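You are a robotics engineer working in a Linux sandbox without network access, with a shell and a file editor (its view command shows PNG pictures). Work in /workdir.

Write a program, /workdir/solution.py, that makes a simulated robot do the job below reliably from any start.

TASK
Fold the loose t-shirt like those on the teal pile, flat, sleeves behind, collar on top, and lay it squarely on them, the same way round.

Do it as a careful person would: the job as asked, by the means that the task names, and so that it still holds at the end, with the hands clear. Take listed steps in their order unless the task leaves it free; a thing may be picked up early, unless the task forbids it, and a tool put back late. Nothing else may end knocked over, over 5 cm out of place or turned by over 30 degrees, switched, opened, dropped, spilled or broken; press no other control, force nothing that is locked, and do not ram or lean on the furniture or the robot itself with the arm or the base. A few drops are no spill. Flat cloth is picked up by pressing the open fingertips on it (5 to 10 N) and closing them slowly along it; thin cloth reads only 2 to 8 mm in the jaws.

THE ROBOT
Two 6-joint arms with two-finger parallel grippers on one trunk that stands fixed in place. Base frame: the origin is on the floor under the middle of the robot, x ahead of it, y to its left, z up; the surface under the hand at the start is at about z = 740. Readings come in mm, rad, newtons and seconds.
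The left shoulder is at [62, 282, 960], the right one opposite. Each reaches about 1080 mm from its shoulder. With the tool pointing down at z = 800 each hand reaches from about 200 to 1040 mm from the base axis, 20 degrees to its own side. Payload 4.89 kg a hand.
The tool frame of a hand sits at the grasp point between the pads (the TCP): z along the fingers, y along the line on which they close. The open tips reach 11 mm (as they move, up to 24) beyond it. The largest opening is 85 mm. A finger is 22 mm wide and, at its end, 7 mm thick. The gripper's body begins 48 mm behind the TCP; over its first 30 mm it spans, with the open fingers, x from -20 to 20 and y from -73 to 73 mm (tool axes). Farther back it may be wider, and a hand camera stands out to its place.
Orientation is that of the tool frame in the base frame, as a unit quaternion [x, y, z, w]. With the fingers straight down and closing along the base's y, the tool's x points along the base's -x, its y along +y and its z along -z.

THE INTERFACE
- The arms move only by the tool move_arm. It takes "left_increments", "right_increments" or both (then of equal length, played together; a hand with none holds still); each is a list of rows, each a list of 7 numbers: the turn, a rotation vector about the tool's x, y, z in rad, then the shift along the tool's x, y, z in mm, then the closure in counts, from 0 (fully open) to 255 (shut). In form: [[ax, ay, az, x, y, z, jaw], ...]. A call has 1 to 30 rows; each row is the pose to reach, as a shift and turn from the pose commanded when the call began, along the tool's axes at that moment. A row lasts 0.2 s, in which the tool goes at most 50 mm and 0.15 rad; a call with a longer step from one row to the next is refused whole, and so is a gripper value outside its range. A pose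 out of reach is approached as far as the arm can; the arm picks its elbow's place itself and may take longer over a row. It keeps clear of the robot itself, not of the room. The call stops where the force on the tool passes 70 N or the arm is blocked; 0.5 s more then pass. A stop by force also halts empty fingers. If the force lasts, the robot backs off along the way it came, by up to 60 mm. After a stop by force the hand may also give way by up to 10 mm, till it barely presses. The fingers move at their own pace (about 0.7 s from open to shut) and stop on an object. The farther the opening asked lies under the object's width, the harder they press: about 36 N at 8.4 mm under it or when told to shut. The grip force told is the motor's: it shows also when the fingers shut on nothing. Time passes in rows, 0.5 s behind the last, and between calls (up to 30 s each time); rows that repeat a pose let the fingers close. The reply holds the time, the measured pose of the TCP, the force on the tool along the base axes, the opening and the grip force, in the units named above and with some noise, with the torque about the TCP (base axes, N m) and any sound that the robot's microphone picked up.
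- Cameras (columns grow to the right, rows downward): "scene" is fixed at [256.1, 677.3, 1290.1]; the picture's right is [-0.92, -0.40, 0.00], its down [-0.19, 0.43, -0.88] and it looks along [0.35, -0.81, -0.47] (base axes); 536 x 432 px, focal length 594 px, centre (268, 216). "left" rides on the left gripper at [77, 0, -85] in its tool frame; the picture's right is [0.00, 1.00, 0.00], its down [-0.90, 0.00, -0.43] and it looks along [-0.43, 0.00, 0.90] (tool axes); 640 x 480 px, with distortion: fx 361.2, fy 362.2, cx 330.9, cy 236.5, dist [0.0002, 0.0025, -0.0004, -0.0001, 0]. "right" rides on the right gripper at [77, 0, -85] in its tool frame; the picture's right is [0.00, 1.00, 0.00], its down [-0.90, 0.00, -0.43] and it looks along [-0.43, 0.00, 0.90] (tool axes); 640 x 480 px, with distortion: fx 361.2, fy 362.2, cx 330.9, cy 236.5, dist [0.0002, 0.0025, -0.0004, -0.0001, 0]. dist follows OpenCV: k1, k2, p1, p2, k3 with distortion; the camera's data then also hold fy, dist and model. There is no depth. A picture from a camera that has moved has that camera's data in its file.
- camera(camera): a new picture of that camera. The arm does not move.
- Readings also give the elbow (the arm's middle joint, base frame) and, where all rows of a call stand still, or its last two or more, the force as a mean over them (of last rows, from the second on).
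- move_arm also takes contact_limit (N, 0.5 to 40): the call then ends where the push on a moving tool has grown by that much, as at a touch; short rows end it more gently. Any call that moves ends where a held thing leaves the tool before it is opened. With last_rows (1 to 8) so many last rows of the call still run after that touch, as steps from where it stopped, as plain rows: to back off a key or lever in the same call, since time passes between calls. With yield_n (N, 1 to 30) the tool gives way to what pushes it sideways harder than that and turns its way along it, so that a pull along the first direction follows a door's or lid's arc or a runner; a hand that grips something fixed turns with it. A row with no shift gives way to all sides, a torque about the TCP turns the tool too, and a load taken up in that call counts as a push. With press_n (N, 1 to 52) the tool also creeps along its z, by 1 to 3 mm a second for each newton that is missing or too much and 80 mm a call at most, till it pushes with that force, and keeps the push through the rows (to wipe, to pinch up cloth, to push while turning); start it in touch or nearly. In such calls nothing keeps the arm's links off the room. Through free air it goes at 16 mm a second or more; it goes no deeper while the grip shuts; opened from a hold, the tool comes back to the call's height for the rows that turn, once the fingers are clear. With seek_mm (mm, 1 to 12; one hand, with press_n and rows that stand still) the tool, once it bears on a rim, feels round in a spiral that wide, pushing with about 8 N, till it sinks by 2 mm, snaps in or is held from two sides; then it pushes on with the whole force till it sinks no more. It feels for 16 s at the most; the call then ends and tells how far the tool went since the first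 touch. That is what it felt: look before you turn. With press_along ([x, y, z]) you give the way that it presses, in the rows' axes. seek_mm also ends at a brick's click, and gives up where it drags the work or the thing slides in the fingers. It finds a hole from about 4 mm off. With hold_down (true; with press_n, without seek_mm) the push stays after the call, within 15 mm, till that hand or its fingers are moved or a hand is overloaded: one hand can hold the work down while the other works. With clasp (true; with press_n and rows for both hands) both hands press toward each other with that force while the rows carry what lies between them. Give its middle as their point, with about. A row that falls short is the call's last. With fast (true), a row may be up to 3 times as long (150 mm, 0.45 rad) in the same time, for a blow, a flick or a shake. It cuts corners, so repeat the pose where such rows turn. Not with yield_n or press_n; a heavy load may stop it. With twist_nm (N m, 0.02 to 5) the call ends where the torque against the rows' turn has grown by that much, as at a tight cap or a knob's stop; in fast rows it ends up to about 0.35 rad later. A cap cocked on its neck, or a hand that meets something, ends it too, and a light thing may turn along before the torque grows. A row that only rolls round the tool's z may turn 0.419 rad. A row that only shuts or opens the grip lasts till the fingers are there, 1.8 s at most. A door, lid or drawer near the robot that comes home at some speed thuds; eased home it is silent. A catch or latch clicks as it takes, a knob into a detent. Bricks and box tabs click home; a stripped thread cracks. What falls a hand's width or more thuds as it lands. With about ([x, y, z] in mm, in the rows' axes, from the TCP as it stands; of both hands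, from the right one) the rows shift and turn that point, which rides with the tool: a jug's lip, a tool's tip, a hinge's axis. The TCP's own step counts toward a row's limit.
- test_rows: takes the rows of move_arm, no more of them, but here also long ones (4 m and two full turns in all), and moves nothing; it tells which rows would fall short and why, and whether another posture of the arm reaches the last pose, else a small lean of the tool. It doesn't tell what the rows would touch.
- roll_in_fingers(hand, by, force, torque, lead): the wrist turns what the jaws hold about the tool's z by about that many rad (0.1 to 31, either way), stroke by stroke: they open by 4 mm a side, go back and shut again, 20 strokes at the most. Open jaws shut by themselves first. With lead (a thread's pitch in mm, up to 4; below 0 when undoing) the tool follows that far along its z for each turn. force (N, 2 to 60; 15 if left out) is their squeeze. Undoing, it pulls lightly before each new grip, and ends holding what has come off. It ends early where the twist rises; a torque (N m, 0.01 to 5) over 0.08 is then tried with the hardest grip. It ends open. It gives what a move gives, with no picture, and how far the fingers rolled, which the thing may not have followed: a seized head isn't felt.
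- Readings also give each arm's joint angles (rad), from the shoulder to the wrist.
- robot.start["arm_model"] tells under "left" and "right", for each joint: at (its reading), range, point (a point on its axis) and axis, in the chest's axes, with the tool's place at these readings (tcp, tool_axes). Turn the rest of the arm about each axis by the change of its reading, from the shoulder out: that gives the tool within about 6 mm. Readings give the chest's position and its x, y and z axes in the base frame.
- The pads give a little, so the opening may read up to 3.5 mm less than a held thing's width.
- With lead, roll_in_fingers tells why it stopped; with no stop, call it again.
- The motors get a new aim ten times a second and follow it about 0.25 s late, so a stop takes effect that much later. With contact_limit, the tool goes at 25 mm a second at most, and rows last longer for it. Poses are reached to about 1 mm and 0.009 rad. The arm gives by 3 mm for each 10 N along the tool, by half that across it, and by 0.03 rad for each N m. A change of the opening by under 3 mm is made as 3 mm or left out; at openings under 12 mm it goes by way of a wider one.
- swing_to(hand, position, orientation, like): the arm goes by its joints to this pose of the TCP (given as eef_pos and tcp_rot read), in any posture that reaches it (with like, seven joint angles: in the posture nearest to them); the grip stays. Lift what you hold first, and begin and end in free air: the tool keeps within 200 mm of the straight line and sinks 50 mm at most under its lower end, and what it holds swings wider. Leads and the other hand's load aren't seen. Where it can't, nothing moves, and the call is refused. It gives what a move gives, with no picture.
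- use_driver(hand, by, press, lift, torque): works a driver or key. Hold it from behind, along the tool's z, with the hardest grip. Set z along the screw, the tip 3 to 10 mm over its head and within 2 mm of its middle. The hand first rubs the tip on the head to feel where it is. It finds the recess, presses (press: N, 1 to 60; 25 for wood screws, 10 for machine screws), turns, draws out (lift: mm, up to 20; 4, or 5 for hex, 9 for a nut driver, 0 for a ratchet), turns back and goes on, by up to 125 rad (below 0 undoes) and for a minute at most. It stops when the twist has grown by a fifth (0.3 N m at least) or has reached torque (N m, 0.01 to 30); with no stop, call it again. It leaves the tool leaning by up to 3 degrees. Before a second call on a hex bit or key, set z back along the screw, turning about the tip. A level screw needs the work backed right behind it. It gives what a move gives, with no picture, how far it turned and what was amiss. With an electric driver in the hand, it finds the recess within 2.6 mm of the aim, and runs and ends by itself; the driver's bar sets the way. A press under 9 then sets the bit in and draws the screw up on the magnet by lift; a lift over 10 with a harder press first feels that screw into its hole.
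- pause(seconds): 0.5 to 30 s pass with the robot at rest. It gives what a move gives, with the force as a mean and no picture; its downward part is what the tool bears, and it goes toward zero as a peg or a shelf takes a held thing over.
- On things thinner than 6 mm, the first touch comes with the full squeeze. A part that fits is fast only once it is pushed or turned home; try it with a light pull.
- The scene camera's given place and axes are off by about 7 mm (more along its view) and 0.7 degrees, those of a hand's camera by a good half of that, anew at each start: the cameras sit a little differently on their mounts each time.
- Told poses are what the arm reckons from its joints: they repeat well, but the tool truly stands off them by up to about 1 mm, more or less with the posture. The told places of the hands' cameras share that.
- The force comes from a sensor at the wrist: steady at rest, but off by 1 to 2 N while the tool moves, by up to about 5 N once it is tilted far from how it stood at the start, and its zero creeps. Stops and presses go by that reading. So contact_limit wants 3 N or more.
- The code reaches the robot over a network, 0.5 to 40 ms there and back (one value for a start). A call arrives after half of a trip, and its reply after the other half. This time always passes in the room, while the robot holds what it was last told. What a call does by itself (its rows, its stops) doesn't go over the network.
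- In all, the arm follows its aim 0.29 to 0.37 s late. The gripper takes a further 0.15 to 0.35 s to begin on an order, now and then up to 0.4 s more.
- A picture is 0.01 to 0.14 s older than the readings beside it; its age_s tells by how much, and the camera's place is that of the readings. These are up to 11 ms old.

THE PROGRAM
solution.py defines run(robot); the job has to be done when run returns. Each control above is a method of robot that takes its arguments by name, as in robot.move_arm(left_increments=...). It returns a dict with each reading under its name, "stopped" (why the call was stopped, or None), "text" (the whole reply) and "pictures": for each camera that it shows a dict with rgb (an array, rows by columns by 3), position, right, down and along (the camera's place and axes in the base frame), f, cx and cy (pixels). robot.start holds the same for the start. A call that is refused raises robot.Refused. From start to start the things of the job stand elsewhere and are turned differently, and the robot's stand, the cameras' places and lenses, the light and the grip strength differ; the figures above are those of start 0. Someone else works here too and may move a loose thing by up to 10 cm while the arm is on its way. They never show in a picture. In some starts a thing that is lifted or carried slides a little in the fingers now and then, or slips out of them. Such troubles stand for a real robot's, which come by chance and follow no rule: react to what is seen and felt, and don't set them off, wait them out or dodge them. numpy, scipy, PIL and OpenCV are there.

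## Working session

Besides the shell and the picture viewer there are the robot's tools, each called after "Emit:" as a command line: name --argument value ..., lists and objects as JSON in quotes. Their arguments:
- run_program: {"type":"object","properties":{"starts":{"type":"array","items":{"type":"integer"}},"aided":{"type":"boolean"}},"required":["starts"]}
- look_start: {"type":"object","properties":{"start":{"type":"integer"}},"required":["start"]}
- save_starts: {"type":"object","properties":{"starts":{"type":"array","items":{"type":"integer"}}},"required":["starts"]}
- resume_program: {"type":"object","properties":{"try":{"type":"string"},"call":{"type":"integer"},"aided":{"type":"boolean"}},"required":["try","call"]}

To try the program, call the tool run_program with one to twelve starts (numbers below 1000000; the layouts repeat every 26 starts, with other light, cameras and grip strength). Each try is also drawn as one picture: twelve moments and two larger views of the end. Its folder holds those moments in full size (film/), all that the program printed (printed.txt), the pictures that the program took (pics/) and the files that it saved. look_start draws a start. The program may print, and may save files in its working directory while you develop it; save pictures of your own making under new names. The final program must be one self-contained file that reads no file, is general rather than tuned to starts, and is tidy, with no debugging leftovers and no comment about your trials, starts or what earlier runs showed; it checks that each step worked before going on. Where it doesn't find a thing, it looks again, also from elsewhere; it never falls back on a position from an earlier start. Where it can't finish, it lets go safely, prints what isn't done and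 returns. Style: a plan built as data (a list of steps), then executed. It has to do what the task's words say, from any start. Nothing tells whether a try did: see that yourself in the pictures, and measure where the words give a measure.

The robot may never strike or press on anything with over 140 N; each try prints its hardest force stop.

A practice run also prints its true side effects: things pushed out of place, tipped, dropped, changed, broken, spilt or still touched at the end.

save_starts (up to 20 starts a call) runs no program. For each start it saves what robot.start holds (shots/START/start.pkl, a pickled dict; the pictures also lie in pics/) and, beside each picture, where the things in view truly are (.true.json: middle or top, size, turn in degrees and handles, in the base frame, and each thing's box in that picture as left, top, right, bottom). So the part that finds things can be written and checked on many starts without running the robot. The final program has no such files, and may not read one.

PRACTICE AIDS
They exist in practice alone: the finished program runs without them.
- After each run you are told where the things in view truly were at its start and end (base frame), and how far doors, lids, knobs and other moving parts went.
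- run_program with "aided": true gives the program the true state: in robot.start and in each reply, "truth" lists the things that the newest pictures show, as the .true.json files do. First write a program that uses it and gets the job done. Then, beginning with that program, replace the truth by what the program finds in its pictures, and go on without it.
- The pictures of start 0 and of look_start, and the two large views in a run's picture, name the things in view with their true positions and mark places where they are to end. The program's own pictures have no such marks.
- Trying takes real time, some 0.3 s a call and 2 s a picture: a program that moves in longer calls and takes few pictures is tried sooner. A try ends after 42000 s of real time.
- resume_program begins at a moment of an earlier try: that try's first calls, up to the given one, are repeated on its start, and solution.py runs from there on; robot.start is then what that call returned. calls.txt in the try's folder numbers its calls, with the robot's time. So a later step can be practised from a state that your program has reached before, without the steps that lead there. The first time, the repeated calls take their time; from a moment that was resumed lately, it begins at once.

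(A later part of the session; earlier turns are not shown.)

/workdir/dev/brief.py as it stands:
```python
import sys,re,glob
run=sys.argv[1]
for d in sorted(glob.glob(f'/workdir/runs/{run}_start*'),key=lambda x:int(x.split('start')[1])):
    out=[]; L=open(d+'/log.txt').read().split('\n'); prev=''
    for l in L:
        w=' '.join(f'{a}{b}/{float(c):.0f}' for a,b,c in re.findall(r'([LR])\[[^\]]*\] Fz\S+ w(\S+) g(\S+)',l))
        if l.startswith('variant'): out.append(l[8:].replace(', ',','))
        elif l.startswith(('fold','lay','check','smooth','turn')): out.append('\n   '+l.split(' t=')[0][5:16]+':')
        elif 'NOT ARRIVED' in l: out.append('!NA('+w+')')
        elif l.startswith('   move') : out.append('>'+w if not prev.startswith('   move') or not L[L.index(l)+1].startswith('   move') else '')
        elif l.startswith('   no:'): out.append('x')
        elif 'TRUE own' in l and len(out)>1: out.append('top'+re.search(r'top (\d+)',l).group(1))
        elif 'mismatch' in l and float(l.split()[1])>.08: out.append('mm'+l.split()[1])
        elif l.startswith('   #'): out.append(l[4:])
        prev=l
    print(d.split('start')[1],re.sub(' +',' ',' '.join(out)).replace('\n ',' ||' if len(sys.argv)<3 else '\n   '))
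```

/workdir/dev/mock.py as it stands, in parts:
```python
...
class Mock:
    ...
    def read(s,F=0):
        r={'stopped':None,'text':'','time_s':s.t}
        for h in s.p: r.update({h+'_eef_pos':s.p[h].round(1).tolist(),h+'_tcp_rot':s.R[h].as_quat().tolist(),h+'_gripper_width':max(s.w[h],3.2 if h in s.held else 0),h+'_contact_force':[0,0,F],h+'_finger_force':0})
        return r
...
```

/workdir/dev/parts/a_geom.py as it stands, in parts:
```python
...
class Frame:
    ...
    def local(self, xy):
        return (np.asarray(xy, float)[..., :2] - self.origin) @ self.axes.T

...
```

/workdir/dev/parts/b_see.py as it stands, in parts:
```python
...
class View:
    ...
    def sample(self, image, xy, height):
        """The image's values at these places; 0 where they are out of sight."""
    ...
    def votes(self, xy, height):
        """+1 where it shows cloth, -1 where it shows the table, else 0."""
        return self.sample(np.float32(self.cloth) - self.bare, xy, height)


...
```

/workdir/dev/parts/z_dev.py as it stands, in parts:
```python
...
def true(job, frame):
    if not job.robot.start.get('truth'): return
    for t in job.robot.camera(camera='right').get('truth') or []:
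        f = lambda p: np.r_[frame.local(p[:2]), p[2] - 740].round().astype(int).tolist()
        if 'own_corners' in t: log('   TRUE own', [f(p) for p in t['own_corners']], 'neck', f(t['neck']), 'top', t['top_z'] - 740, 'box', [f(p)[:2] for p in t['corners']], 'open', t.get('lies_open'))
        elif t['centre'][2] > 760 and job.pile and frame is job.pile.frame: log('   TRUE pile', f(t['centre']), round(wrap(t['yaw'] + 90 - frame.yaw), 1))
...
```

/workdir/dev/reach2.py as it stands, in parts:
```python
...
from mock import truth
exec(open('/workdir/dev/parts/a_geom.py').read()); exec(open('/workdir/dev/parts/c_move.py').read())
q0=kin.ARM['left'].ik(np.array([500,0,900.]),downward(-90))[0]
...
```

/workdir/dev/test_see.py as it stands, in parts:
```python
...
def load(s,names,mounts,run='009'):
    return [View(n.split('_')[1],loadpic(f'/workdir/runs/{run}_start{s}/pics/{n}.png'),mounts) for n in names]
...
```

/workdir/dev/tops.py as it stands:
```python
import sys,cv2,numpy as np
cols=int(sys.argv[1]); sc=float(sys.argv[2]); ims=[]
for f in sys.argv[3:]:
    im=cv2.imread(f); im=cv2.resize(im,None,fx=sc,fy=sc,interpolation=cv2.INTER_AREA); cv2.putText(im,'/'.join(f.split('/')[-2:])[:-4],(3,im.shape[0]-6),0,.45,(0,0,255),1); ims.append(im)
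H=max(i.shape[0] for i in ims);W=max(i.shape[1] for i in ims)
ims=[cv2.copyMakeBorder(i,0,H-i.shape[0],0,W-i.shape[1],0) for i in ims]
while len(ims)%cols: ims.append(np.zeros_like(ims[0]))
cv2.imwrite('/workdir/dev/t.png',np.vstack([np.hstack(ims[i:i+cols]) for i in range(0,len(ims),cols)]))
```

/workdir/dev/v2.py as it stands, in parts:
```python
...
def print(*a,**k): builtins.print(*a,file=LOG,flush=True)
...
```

```bash
cd /workdir; python3 dev/brief.py 017 | cut -c1-330; grep -H . runs/017_start*/printed.txt | head; python3 dev/tops.py 4 1.1 runs/017_start*/end.png
```

```text
520  ||the left si: >L3.2/44 R4.8/5 >L2.8/44 R4.5/4  ||the right s: >R4.0/13 L3.2/44 >R4.0/12 L3.2/44  ||the collar : >L2.8/44 R3.5/6 >L2.8/44 R3.5/5  ||the folded : turn [480. 96.] -> [ 448. -151. 18. -102.] >L6.8/31 R6.5/35 >L6.8/30 R6.0/34  ||he shirt on: x x x x far [10. 15. 10.] near [-15. 10. 10.] >L6.5/35 R7.2/21 >L6.0/35
521  ||the left si: >L3.1/18 R4.4/5 >L3.1/18 R4.4/5  ||the right s: x x x >L4.4/4 R4.4/8 >L3.9/4 R3.9/8  ||the collar : >L6.8/10 R2.3/8 >L6.5/8 R2.3/7  ||the folded : turn [534. 88.] -> [ 492. -149. 18. -102.] >L6.8/18 R7.3/14 >L6.8/18 R6.8/14  ||he shirt on: x x x x far [10. 15. 10.] near [-15. 10. 10.] >L7.3/15 R7.3/18 >L6.8/1
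522  ||the left si: >L1.6/31 R3.7/31 >L1.6/32 R3.1/31  ||the right s: x x x >L4.7/3 R3.7/31 >L3.1/31 R3.7/31  ||the collar : >L5.3/30 R1.6/31 >L4.7/31 R1.6/31  ||the folded : turn [599. 134.] -> [ 558. -104. 18. -102.] >L7.1/23 R6.8/19 >L7.1/22 R6.5/18  ||he shirt on: x x far [30. 34. 10.] near [ 0. 10. 10.] >L6.8/26 R7.1/17 >L6
523  ||the left si: >L4.3/9 R3.1/38 >L4.0/8 R3.1/37  ||the right s: >R3.1/30 L4.0/14 >R3.1/28 L4.0/14  ||the collar : >L4.3/10 R1.6/45 >L4.3/9 R1.9/45  ||the folded : turn [433. -26.] -> [397. 218. 18. 102.] >L7.1/42 R5.9/29 >L6.8/39 R5.3/45  ||he shirt on: x x x x far [60. 40. 10.] near [ 0. 10. 10.] >L7.8/29 R7.8/34 >L7.1/27 R
525  ||the left si: >L2.8/39 R3.2/39 >L2.4/39 R2.8/39  ||the right s: >R4.0/10 L3.2/39 >R4.0/9 L3.2/39  ||the collar : >L3.2/36 R2.0/36 >L3.2/36 R2.0/36  ||the folded : turn [484. -23.] -> [450. 222. 18. 102.] >L6.0/25 R6.0/20 >L5.6/23 R5.2/39  ||he shirt on: x x x x far [10. 15. 10.] near [-15. 10. 10.] >L7.6/34 R6.4/29 >L6.8/3
528  ||the left si: >L2.4/3 R3.5/23 >L2.4/4 R3.5/24  ||the right s: x x x >L4.8/5 R3.5/24 >L4.4/4 R3.5/23  ||the collar : x x x x x x x x x x x x x x x >L4.0/23 >L4.8/23 R3.5/23 >L4.4/22 R3.5/23  ||the folded : turn [525. 119.] -> [ 520. -125. 18. -94.] >L6.8/20 R6.8/20 >L6.4/18 R6.8/20  ||he shirt on: far [10. 15. 10.] near [ 0
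529  ||the left si: >L3.6/2 R4.0/13 >L2.4/22 R4.0/13  ||the right s: x x x >L4.4/4 R4.0/22 >L4.4/4 R3.6/22  ||the collar : x >L3.2/22 R3.6/21 >L2.8/22 R3.6/22  ||the folded : turn [602. 105.] -> [ 556. -128. 18. -102.] >L6.8/19 R7.2/20 >L6.8/19 R6.4/18  ||he shirt on: x far [25. 22. 10.] near [ 0. 10. 10.] >L8.0/18 R7.2/16 >L7.6
531  ||the left si: >L3.1/14 R3.1/41 >L2.9/13 R3.1/41  ||the right s: x x x >L3.1/41 R3.1/40 >L2.9/41 R3.1/41  ||the collar : >L3.6/40 R1.9/41 >L3.1/41 R1.9/41  ||the folded : x x x turn [499. 104.] -> [ 433. -100. 18. -102.] >L6.5/26 R6.0/24 >L6.0/24 R5.5/41  ||he shirt on: far [10. 15. 10.] near [ 0. 10. 10.] >L6.5/31 R6.5/27 
533  ||the left si: >L4.9/7 R3.1/44 >L4.5/5 R3.1/43  ||the right s: x x x >L4.5/7 R3.1/44 >L3.8/6 R3.1/44  ||the collar : x x x >L3.8/11 R2.8/19 >L3.8/10 R2.8/18  ||the folded : turn [573. 146.] -> [ 537. -97. 18. -102.] >L6.3/24 R8.4/6 >L5.2/44 R8.0/5  ||he shirt on: x x x x far [10. 15. 10.] near [-15. 10. 10.] >L6.3/37 R6.3/2
535  ||the left si: >L4.9/2 R3.5/24 >L3.2/24 R3.5/24  ||the right s: >R3.2/24 L3.5/24 >R2.9/24 L3.5/24  ||the collar : x x x >L3.5/24 R2.9/14 >L3.5/24 R2.9/14  ||the folded : turn [542. 71.] -> [ 497. -162. 18. -102.] >L6.7/19 R7.5/16 >L6.7/19 R6.4/13  ||he shirt on: x far [25. 22. 10.] near [ 0. 10. 10.] >L8.4/15 R7.2/20 >L7.2/
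537  ||the left si: >L2.9/24 R3.5/22 >L2.4/24 R3.5/22  ||the right s: x x x >L3.3/24 R4.0/18 >L3.3/23 R3.5/18  ||the collar : >L3.3/7 R3.3/24 >L3.3/7 R3.3/24  ||the folded : turn [543. 81.] -> [ 510. -164. 18. -102.] >L7.7/22 R6.8/20 >L7.3/22 R6.4/20  ||he shirt on: x far [25. 22. 10.] near [ 0. 10. 10.] >L6.8/17 R7.9/15 >L6.8/1
541  ||the left si: >L2.7/39 R3.2/39 >L2.7/39 R3.2/39  ||the right s: >R4.1/5 L3.2/9 >R3.5/4 L2.7/8  ||the collar : x >L2.7/31 R3.2/39 >L2.7/31 R3.2/39  ||the folded : turn [518. 49.] -> [ 474. -186. 18. -102.] >L8.1/27 R7.6/26 >L7.6/24 R6.5/21  ||he shirt on: x far [25. 22. 10.] near [ 0. 10. 10.] >L8.1/20 R8.1/32 >L7.3/17 R7.3
```

View /workdir/dev/t.png

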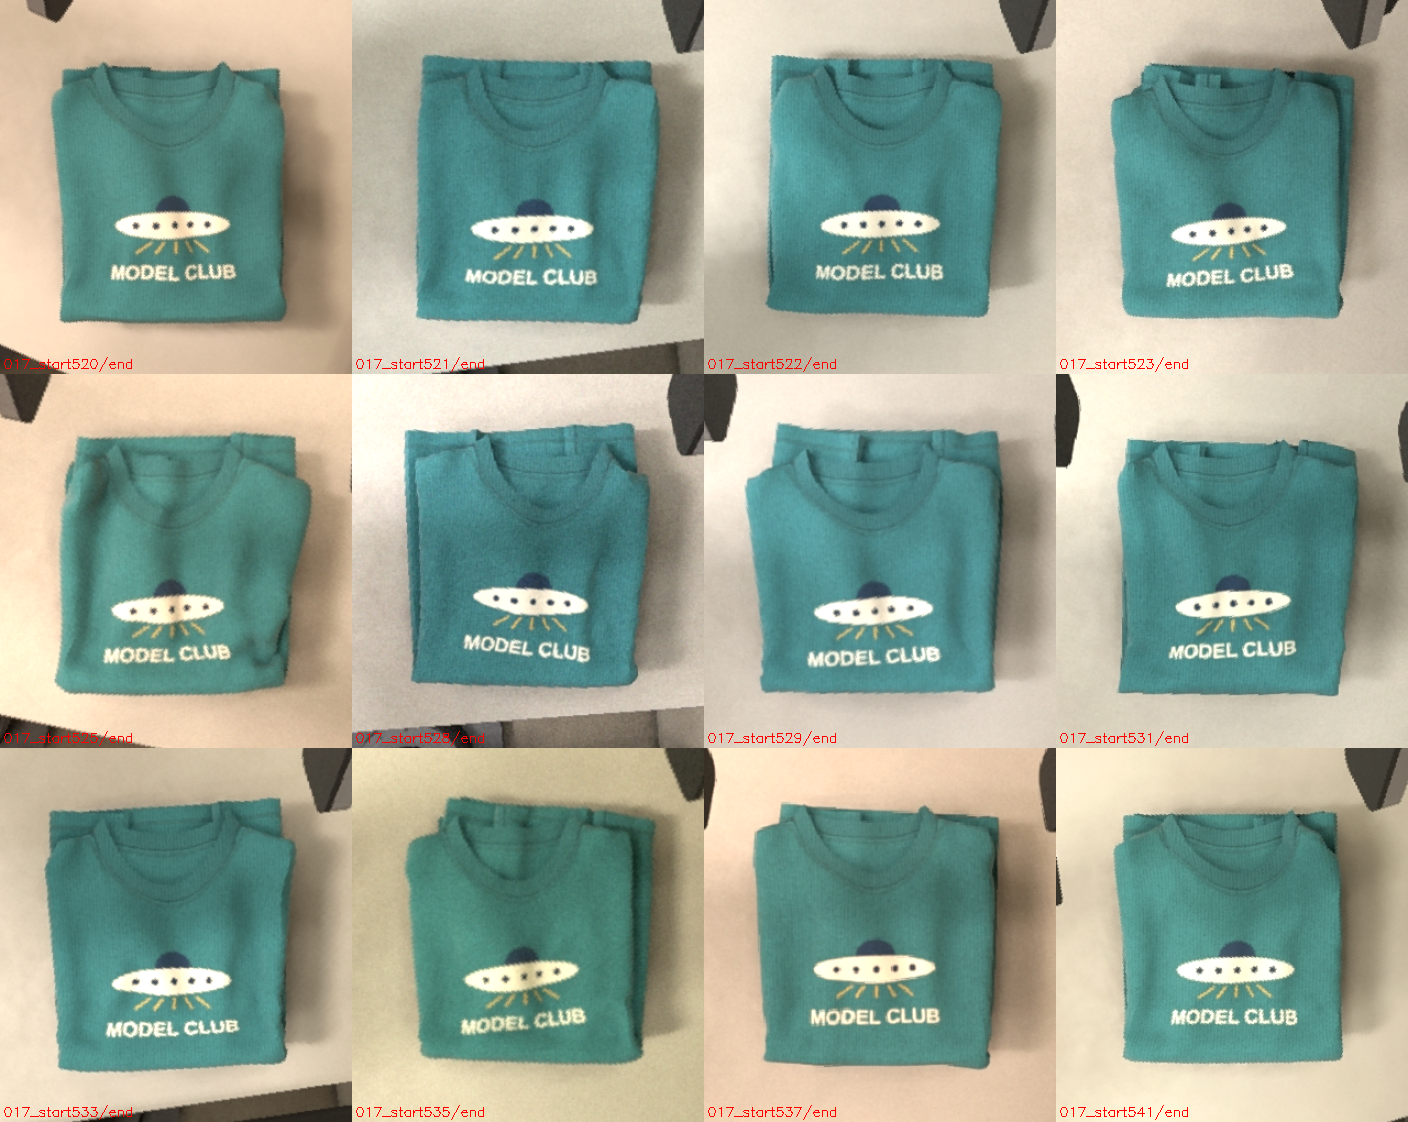

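```bash
cd /workdir; ls runs/017_start525 runs/017_start525/film; ls runs/017_start525/pics | tail -8; ls dev; cat runs/017_start525/log.txt | cut -c1-200 | sed -n '/^turn/,$p'
```

```text
runs/017_start525:
calls.txt
end.png
film
film.png
log.txt
look1.png
look2.png
look3.png
look4.png
pics
pinch1.png
pinch2.png
pinch3.png
pinch4.png
pinch5.png
printed.txt
solution.py

runs/017_start525/film:
00_0s.png
01_16s.png
02_28s.png
03_35s.png
04_46s.png
05_57s.png
06_69s.png
07_80s.png
08_93s.png
09_99s.png
10_114s.png
11_122s.png
084_right.json
084_right.png
093_left.json
093_left.png
094_right.json
094_right.png
111_right.json
111_right.png
brief.py
d_job_011.py
d_job_012.py
d_job_016.py
hover.py
kin.py
lib0.py
mk.sh
mock.py
mockall.sh
ov.py
ov2.py
ov3.py
ov4.py
parts
pick.py
plotpath.py
reach2.py
sheet.py
sheet0.png
sheet14.png
sheet21.png
sheet7.png
strip.py
t.png
t1.png
t2.png
test_see.py
tile.py
tops.py
trace.py
tw.py
v2.py
z_var_010.py
z_var_011.py
z_var_012.py
turn the folded shirt t=66.8  
   # turn [484. -23.] -> [450. 222.  18. 102.]
   mismatch 0.00
   mismatch 0.01
   press 3  t=71.2 L[501.  51. 771.] Fz6.7 w38.8 g1.6 R[481. -99. 773.] Fz2.6 w38.0 g0.2 
   press 3  t=72.4 L[501.  51. 771.] Fz6.4 w38.8 g0.9 R[482. -98. 771.] Fz5.7 w38.0 g0.2 
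   press 6  t=74.2 L[485.  53. 773.] Fz7.6 w6.4 g26.2 R[466. -97. 773.] Fz8.6 w6.4 g22.6 
   move 2  t=75.3 L[483.  54. 794.] Fz-1.2 w6.0 g24.7 R[464. -97. 794.] Fz-0.2 w6.0 g20.5 
   move 21  t=80.1 L[376. 206. 782.] Fz1.1 w5.6 g23.3 R[525. 238. 782.] Fz0.4 w5.2 g38.9 
   sides [-105.2  104.6] [-106.1  105.1] [-103.3  100.9] ends [-117.4  107.9] [-118.7  112.5] [-109.3  114.6] [-113.6  114.1] [-113.4  111.9] at [465.  137.4] 101.6
   real 796
lay the shirt on the pile t=85.8  
   mismatch 0.00 pile 0.00 0.00
   mismatch 0.00 pile 0.00 0.00
   no: left hand would fall short: row 20, 21 (row 20: the arm would meet the other arm; short by 12.0 mm and 0.0 rad; another posture of the arm r
   no: left hand would fall short: row 21, 22 (row 21: the arm would meet the other arm; short by 19.0 mm and 0.0 rad; another posture of the arm r
   no: left hand would fall short: row 21, 22 (row 21: the arm would meet the other arm; short by 4.0 mm and 0.0 rad; another posture of the arm re
   no: left hand would fall short: row 21, 22 (row 21: the arm would meet the other arm; short by 16.0 mm and 0.0 rad; another posture of the arm r
   # far [10. 15. 10.] near [-15.  10.  10.]
   mismatch 0.00
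   mismatch 0.00
   press 3  t=95.7 L[520. 243. 771.] Fz6.6 w38.0 g0.7 R[373. 213. 772.] Fz4.0 w38.0 g1.0 
   press 6  t=97.5 L[524. 227. 772.] Fz7.7 w7.6 g35.6 R[376. 198. 773.] Fz7.0 w6.8 g29.0 
   move 2  t=98.5 L[524. 226. 794.] Fz-0.6 w7.6 g34.0 R[375. 196. 794.] Fz0.0 w6.4 g29.0 
   move 11  t=101.4 L[ 537.  168. 1050.] Fz-0.7 w7.6 g34.8 R[ 387.  138. 1050.] Fz-0.2 w6.4 g28.8 
   move 26  t=107.3 L[ 555. -342. 1048.] Fz-1.2 w7.2 g33.3 R[ 588. -492. 1049.] Fz0.0 w6.4 g27.9 
   move 14  t=110.7 L[ 331. -391.  820.] Fz1.0 w6.8 g32.3 R[ 362. -540.  820.] Fz1.8 w6.0 g27.8 
   real 1435
check that it lies squarely t=115.2  
   real 17
```

View /workdir/runs/017_start525/film.png

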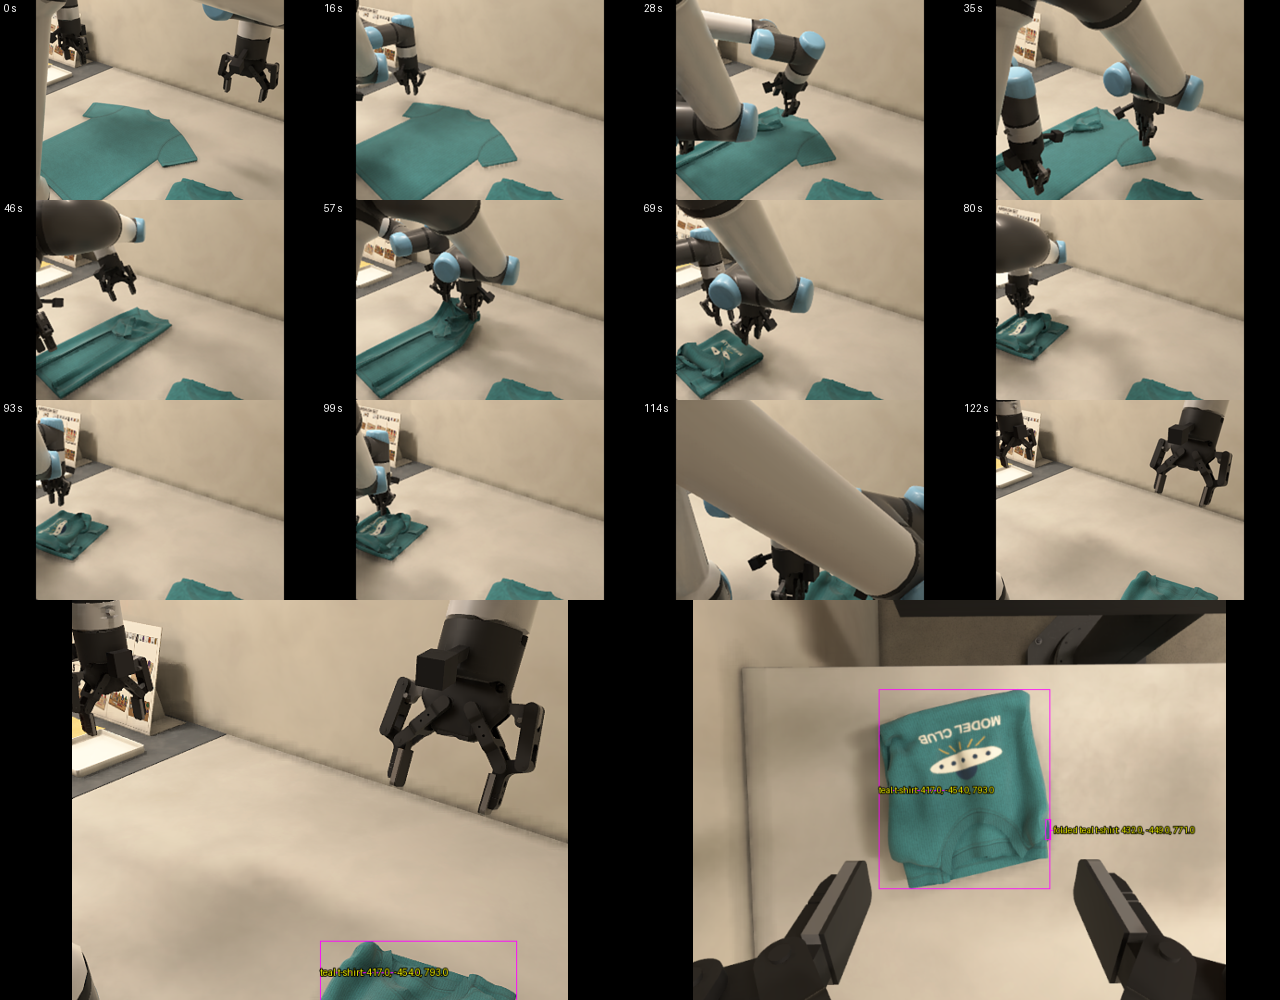

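```bash
cd /workdir; cat > dev/measure.py <<'E'
"""measure.py RUN: outline of the laid shirt in the top pile shirt's true end frame, from the last picture.
Needs dev/ends_RUN.txt: start  shirt_mid_x y  neck_x y  pile_x y yaw"""
import sys,glob,json,cv2,numpy as np
run=sys.argv[1]; g={}; exec(open('/workdir/dev/parts/a_geom.py').read()+open('/workdir/dev/parts/b_see.py').read(),g)
Frame,View,grid=g['Frame'],g['View'],g['grid']; ims=[]
for l in open(f'/workdir/dev/ends_{run}.txt'):
    s,mx,my,nx,ny,px,py,yaw=map(float,l.split()); d=f'/workdir/runs/{run}_start{int(s)}'
    f=sorted(glob.glob(d+'/pics/*_right.png'))[-1]; p=json.load(open(f[:-4]+'.json')); p['rgb']=cv2.imread(f)[...,::-1]
    v=View('right',p,{'right':np.zeros(6)}); F=Frame((px,py),yaw+90)
    # the camera's mount error is taken from the pile's own first picture
    uv,xy=grid(F,(-170,170),(-160,160),1.0); m=np.uint8(v.votes(xy,55)>0); m=cv2.morphologyEx(m,cv2.MORPH_OPEN,np.ones((3,3)))
    c=max(cv2.findContours(m,cv2.RETR_EXTERNAL,cv2.CHAIN_APPROX_NONE)[0],key=cv2.contourArea); q=uv[c[:,0,1],c[:,0,0]]
    (cu,cv_),(a,b),ang=cv2.minAreaRect(np.float32(q)); ang2=(ang+45)%90-45
    if abs(ang2-ang)%180>45: a,b=b,a
    print(int(s),'u %4d %4d v %4d %4d'%(q[:,0].min(),q[:,0].max(),q[:,1].min(),q[:,1].max()),' rect %d x %d turn %4.1f fill %.2f'%(a,b,ang2,cv2.contourArea(c)/a/b),' true mid',F.local((mx,my)).round(),'neck',F.local((nx,ny)).round())
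    im=v.sample(np.ascontiguousarray(p['rgb']),xy,55)[::-1,::-1,::-1]; im=np.clip(im*(150/max(np.percentile(im[...,1],30),60))**.7,0,255).astype(np.uint8).copy()
    cv2.rectangle(im,(160-107,170-122),(160+107,170+122),(0,255,255),1); cv2.rectangle(im,(160-122,170-137),(160+122,170+137),(0,0,255),1); cv2.putText(im,str(int(s)),(3,334),0,.5,(0,0,255),1); ims.append(im)
while len(ims)%4: ims.append(0*ims[0])
cv2.imwrite('/workdir/dev/t.png',np.vstack([np.hstack(ims[i:i+4]) for i in range(0,len(ims),4)]))
E
cat > dev/ends_017.txt <<'E'
520 446 -441 549 -391 463 -438 -67
521 403 -370 508 -388 414 -368 -98
522 581 -376 689 -403 592 -379 -103
523 481 -504 584 -537 499 -508 -112
525 417 -454 519 -431 432 -449 -77
528 499 -327 603 -351 507 -329 -94
529 568 -391 668 -372 576 -391 -85
531 553 -349 662 -335 568 -345 -87
533 353 -274 459 -288 365 -282 -98
535 459 -424 566 -437 465 -422 -104
537 521 -425 633 -414 531 -425 -89
541 467 -432 572 -466 478 -435 -106
E
python3 dev/measure.py 017; python3 -c "
import json,glob
for f in sorted(glob.glob('/workdir/shots/0/pics/*right.true.json')):
    for t in json.load(open(f))['things']: print(t)
"
```

```text
520 u -122  114 v -102  113  rect 235 x 210 turn  1.4 fill 0.93  true mid [-17.   4.] neck [98. 10.]
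521 u -120  121 v -117  102  rect 239 x 219 turn -0.4 fill 0.95  true mid [-11.  -4.] neck [96. -7.]
522 u -122  119 v -112  106  rect 238 x 214 turn -1.2 fill 0.96  true mid [-11.   0.] neck [100.  -2.]
523 u -128  105 v -113  109  rect 233 x 222 turn  0.0 fill 0.92  true mid [-18.  -3.] neck [90.  5.]
525 u -114  119 v -121  107  rect 236 x 222 turn -2.2 fill 0.90  true mid [-16.  -1.] neck [89. -2.]
528 u -122  126 v -115  114  rect 247 x 228 turn  1.8 fill 0.92  true mid [-8.  1.] neck [ 97. -15.]
529 u -112  130 v -112  120  rect 242 x 232 turn  0.0 fill 0.90  true mid [-8.  1.] neck [93. 11.]
531 u -133  107 v -120  104  rect 236 x 224 turn -1.3 fill 0.93  true mid [-15.  -3.] neck [94.  5.]
533 u -123  125 v -106  121  rect 240 x 228 turn  3.5 fill 0.91  true mid [-13.   6.] neck [94.  7.]
535 u -118  127 v -121  110  rect 244 x 230 turn -0.7 fill 0.90  true mid [-5. -3.] neck [102.  10.]
537 u -122  119 v -111  111  rect 237 x 221 turn -1.8 fill 0.93  true mid [-10.   0.] neck [102.   9.]
541 u -128  102 v -107  101  rect 230 x 208 turn  0.0 fill 0.95  true mid [-11.  -0.] neck [99. -4.]
{'name': 'teal t-shirt', 'centre': [540.0, 103.0, 742.0], 'corners': [[256.0, 246.0, 742.0], [310.0, -115.0, 742.0], [706.0, -150.0, 743.0], [625.0, 393.0, 743.0]], 'top_z': 747.0, 'own_corners': [[310.0, -115.0, 742.0], [256.0, 246.0, 742.0], [625.0, 393.0, 743.0], [706.0, -150.0, 743.0]], 'lies_open': 1.0, 'neck': [761.0, 136.0, 742.0], 'box': [344, -13, 663, 329]}
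{'name': 'folded teal t-shirt', 'centre': [463.0, -438.0, 771.0], 'size': [215.0, 244.0, 21.0], 'yaw': -67.0, 'tilt': 0, 'foot_top_z': [761.0, 781.0], 'box': [-1, -13, 195, 208]}
{'name': 'folded teal t-shirt', 'centre': [470.0, -429.0, 750.0], 'size': [215.0, 244.0, 21.0], 'yaw': -69.0, 'tilt': 0, 'foot_top_z': [738.0, 762.0], 'box': [88, -13, 208, 199]}
```

View /workdir/dev/t.png

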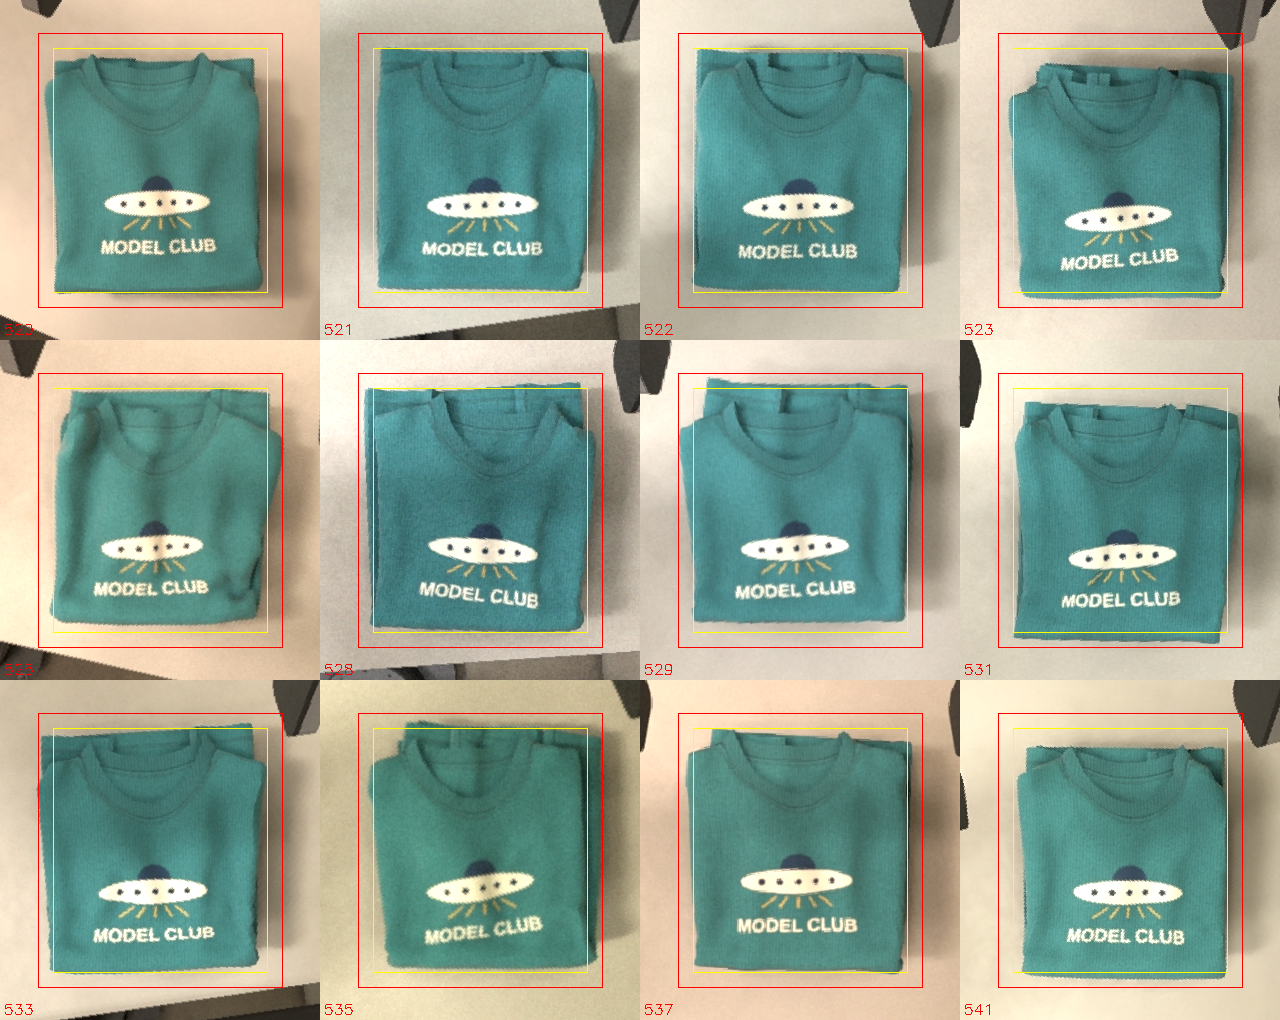

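```bash
cd /workdir; python3 - <<'E'
import cv2,numpy as np
rows=[]
for name in ('look2','look3','look4','end'):
    r=[]
    for s in (523,525,529,533,535,522):
        im=cv2.imread(f'runs/017_start{s}/{name}.png')
        if name=='look2': im=im[:340] if 0 else im
        if name=='end': im=im[::-1,::-1].copy()
        im=cv2.resize(im,None,fx=.8,fy=.8,interpolation=cv2.INTER_AREA); cv2.putText(im,f'{s} {name}',(3,12),0,.45,(0,0,255),1); r.append(im)
    rows.append(np.hstack(r))
cv2.imwrite('dev/t.png',np.vstack(rows))
E
```

```text
(no output)
```

View /workdir/dev/t.png

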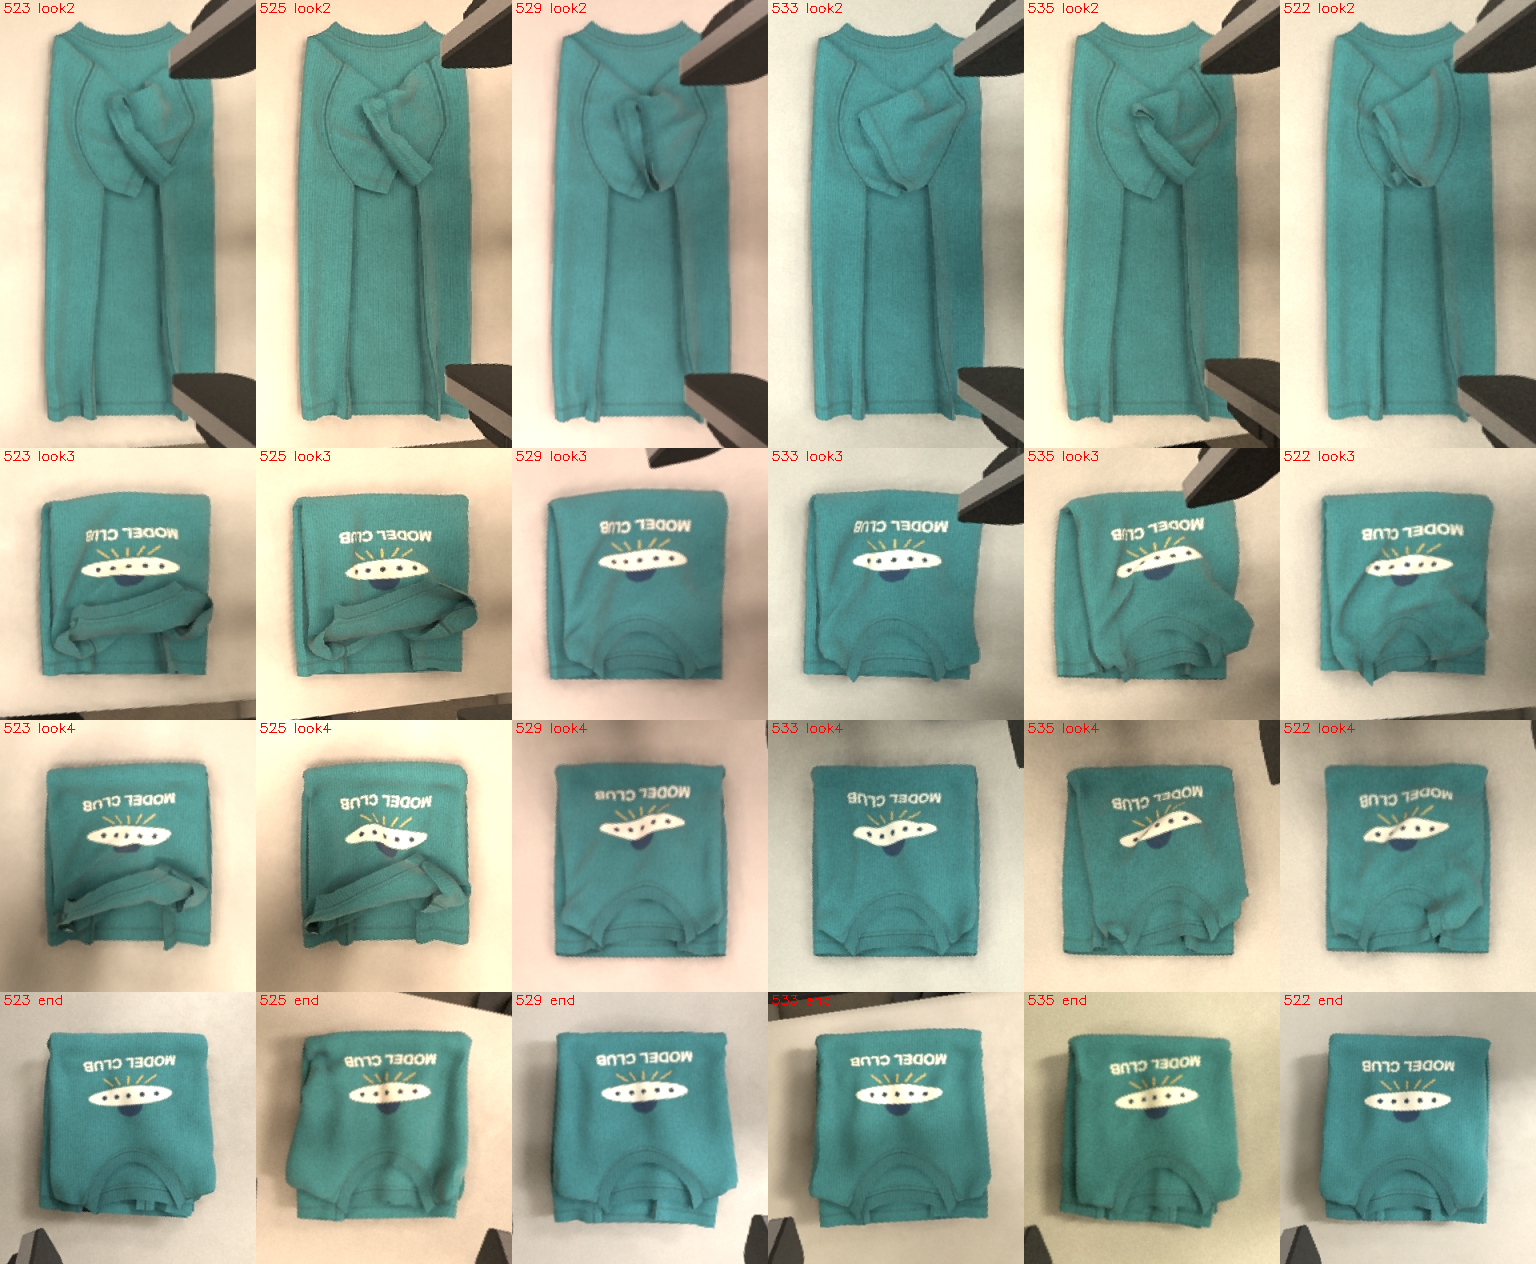

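```bash
cd /workdir; sed -n '/^fold the collar/,/^turn/p' runs/017_start535/log.txt | cut -c1-170; python3 - <<'E'
import cv2,numpy as np,glob
rows=[]
S=(520,521,522,523,525,528,529,531,533,535,537,541)
r=[]
for s in S:
    fs=sorted(glob.glob(f'runs/017_start{s}/pinch?.png')); im=cv2.imread(fs[-3]); im=cv2.resize(im,(128,256),interpolation=cv2.INTER_AREA); r.append(im)
rows.append(np.hstack(r))
for part in (S[:6],S[6:]):
    r=[]
    for s in part:
        fs=sorted(glob.glob(f'runs/017_start{s}/look?.png')); im=cv2.imread(fs[-2])
        im=cv2.resize(im,None,fx=.8,fy=.8,interpolation=cv2.INTER_AREA); cv2.putText(im,f'{s}',(3,12),0,.45,(0,0,255),1); r.append(im)
    rows.append(np.hstack(r))
cv2.imwrite('dev/t.png',np.vstack(rows))
E
```

```text
fold the collar end onto the hem t=52.6  
   no: left hand would fall short: row 19, 20, 21, 22, 23 (row 19: the arm would meet the robot's body; short by 11.0 mm and 0.017 rad; no clear po
   no: left hand would fall short: row 23, 24, 25, 26 (row 23: the arm would meet the robot's body; short by 3.0 mm and 0.0 rad; no clear posture r
   no: left hand would fall short: row 25, 26 (row 25: the arm would meet the robot's body; short by 6.0 mm and 0.0 rad; another posture of the arm
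   mismatch 0.00
   mismatch 0.03
   press 3  t=58.0 L[696. 109. 768.] Fz6.7 w35.1 g0.7 R[649. -46. 770.] Fz5.0 w34.5 g0.2 
   press 6  t=60.2 L[681. 111. 768.] Fz6.9 w4.1 g24.2 R[636. -44. 769.] Fz6.2 w2.9 g14.9 
   move 3  t=61.6 L[782.  94. 774.] Fz0.1 w3.5 g23.8 R[734. -60. 774.] Fz0.1 w2.9 g14.5 
   move 18  t=65.9 L[385. 160. 790.] Fz1.7 w3.5 g24.4 R[379.  -3. 790.] Fz0.7 w2.9 g14.1 
   sides [-116.3  113.5] [-109.4  111.5] [-106.7  115.7] ends [-112.5  111.1] [-114.4  115. ] [-115.1  116.8] [-116.6  114.9] [-118.5  117.4] at [455.3  89.2] -11.6
   real 760
turn the folded shirt t=71.4  
```

View /workdir/dev/t.png

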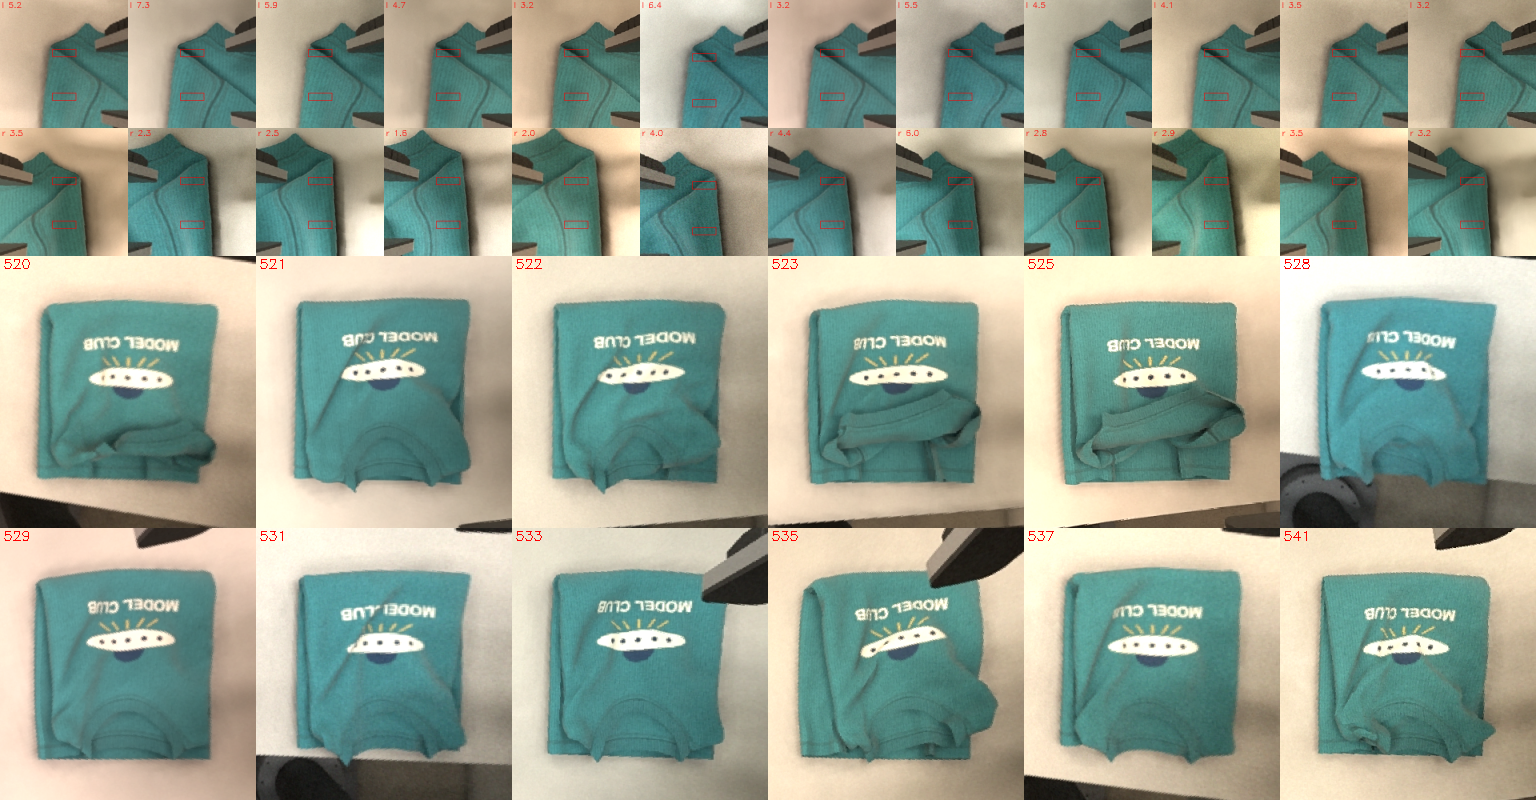

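```bash
cd /workdir; python3 - <<'E'
import cv2,numpy as np,glob
r=[]
for s in (520,521,522,523,525,528,529,531,533,535,537,541):
    im=cv2.imread(sorted(glob.glob(f'runs/017_start{s}/film/*.png'))[-1]); b,g,rr=[im[...,i].astype(float) for i in range(3)]
    m=((g-rr)/(b+g+rr+25)>.07)&((b-g)/(b+g+rr+25)<.05); m=cv2.morphologyEx(np.uint8(m),cv2.MORPH_OPEN,np.ones((5,5))); y,x=np.nonzero(m)
    cx,cy=(int(np.median(x)),int(np.median(y))) if len(x) else (268,216)
    im=cv2.copyMakeBorder(im,100,100,100,100,0)[cy+40:cy+160,cx+10:cx+190]; im=cv2.resize(im,None,fx=2,fy=2,interpolation=cv2.INTER_CUBIC); cv2.putText(im,str(s),(3,14),0,.5,(0,0,255),1); r.append(im)
cv2.imwrite('dev/t.png',np.vstack([np.hstack(r[i:i+4]) for i in (0,4,8)]))
E
```

```text
(no output)
```

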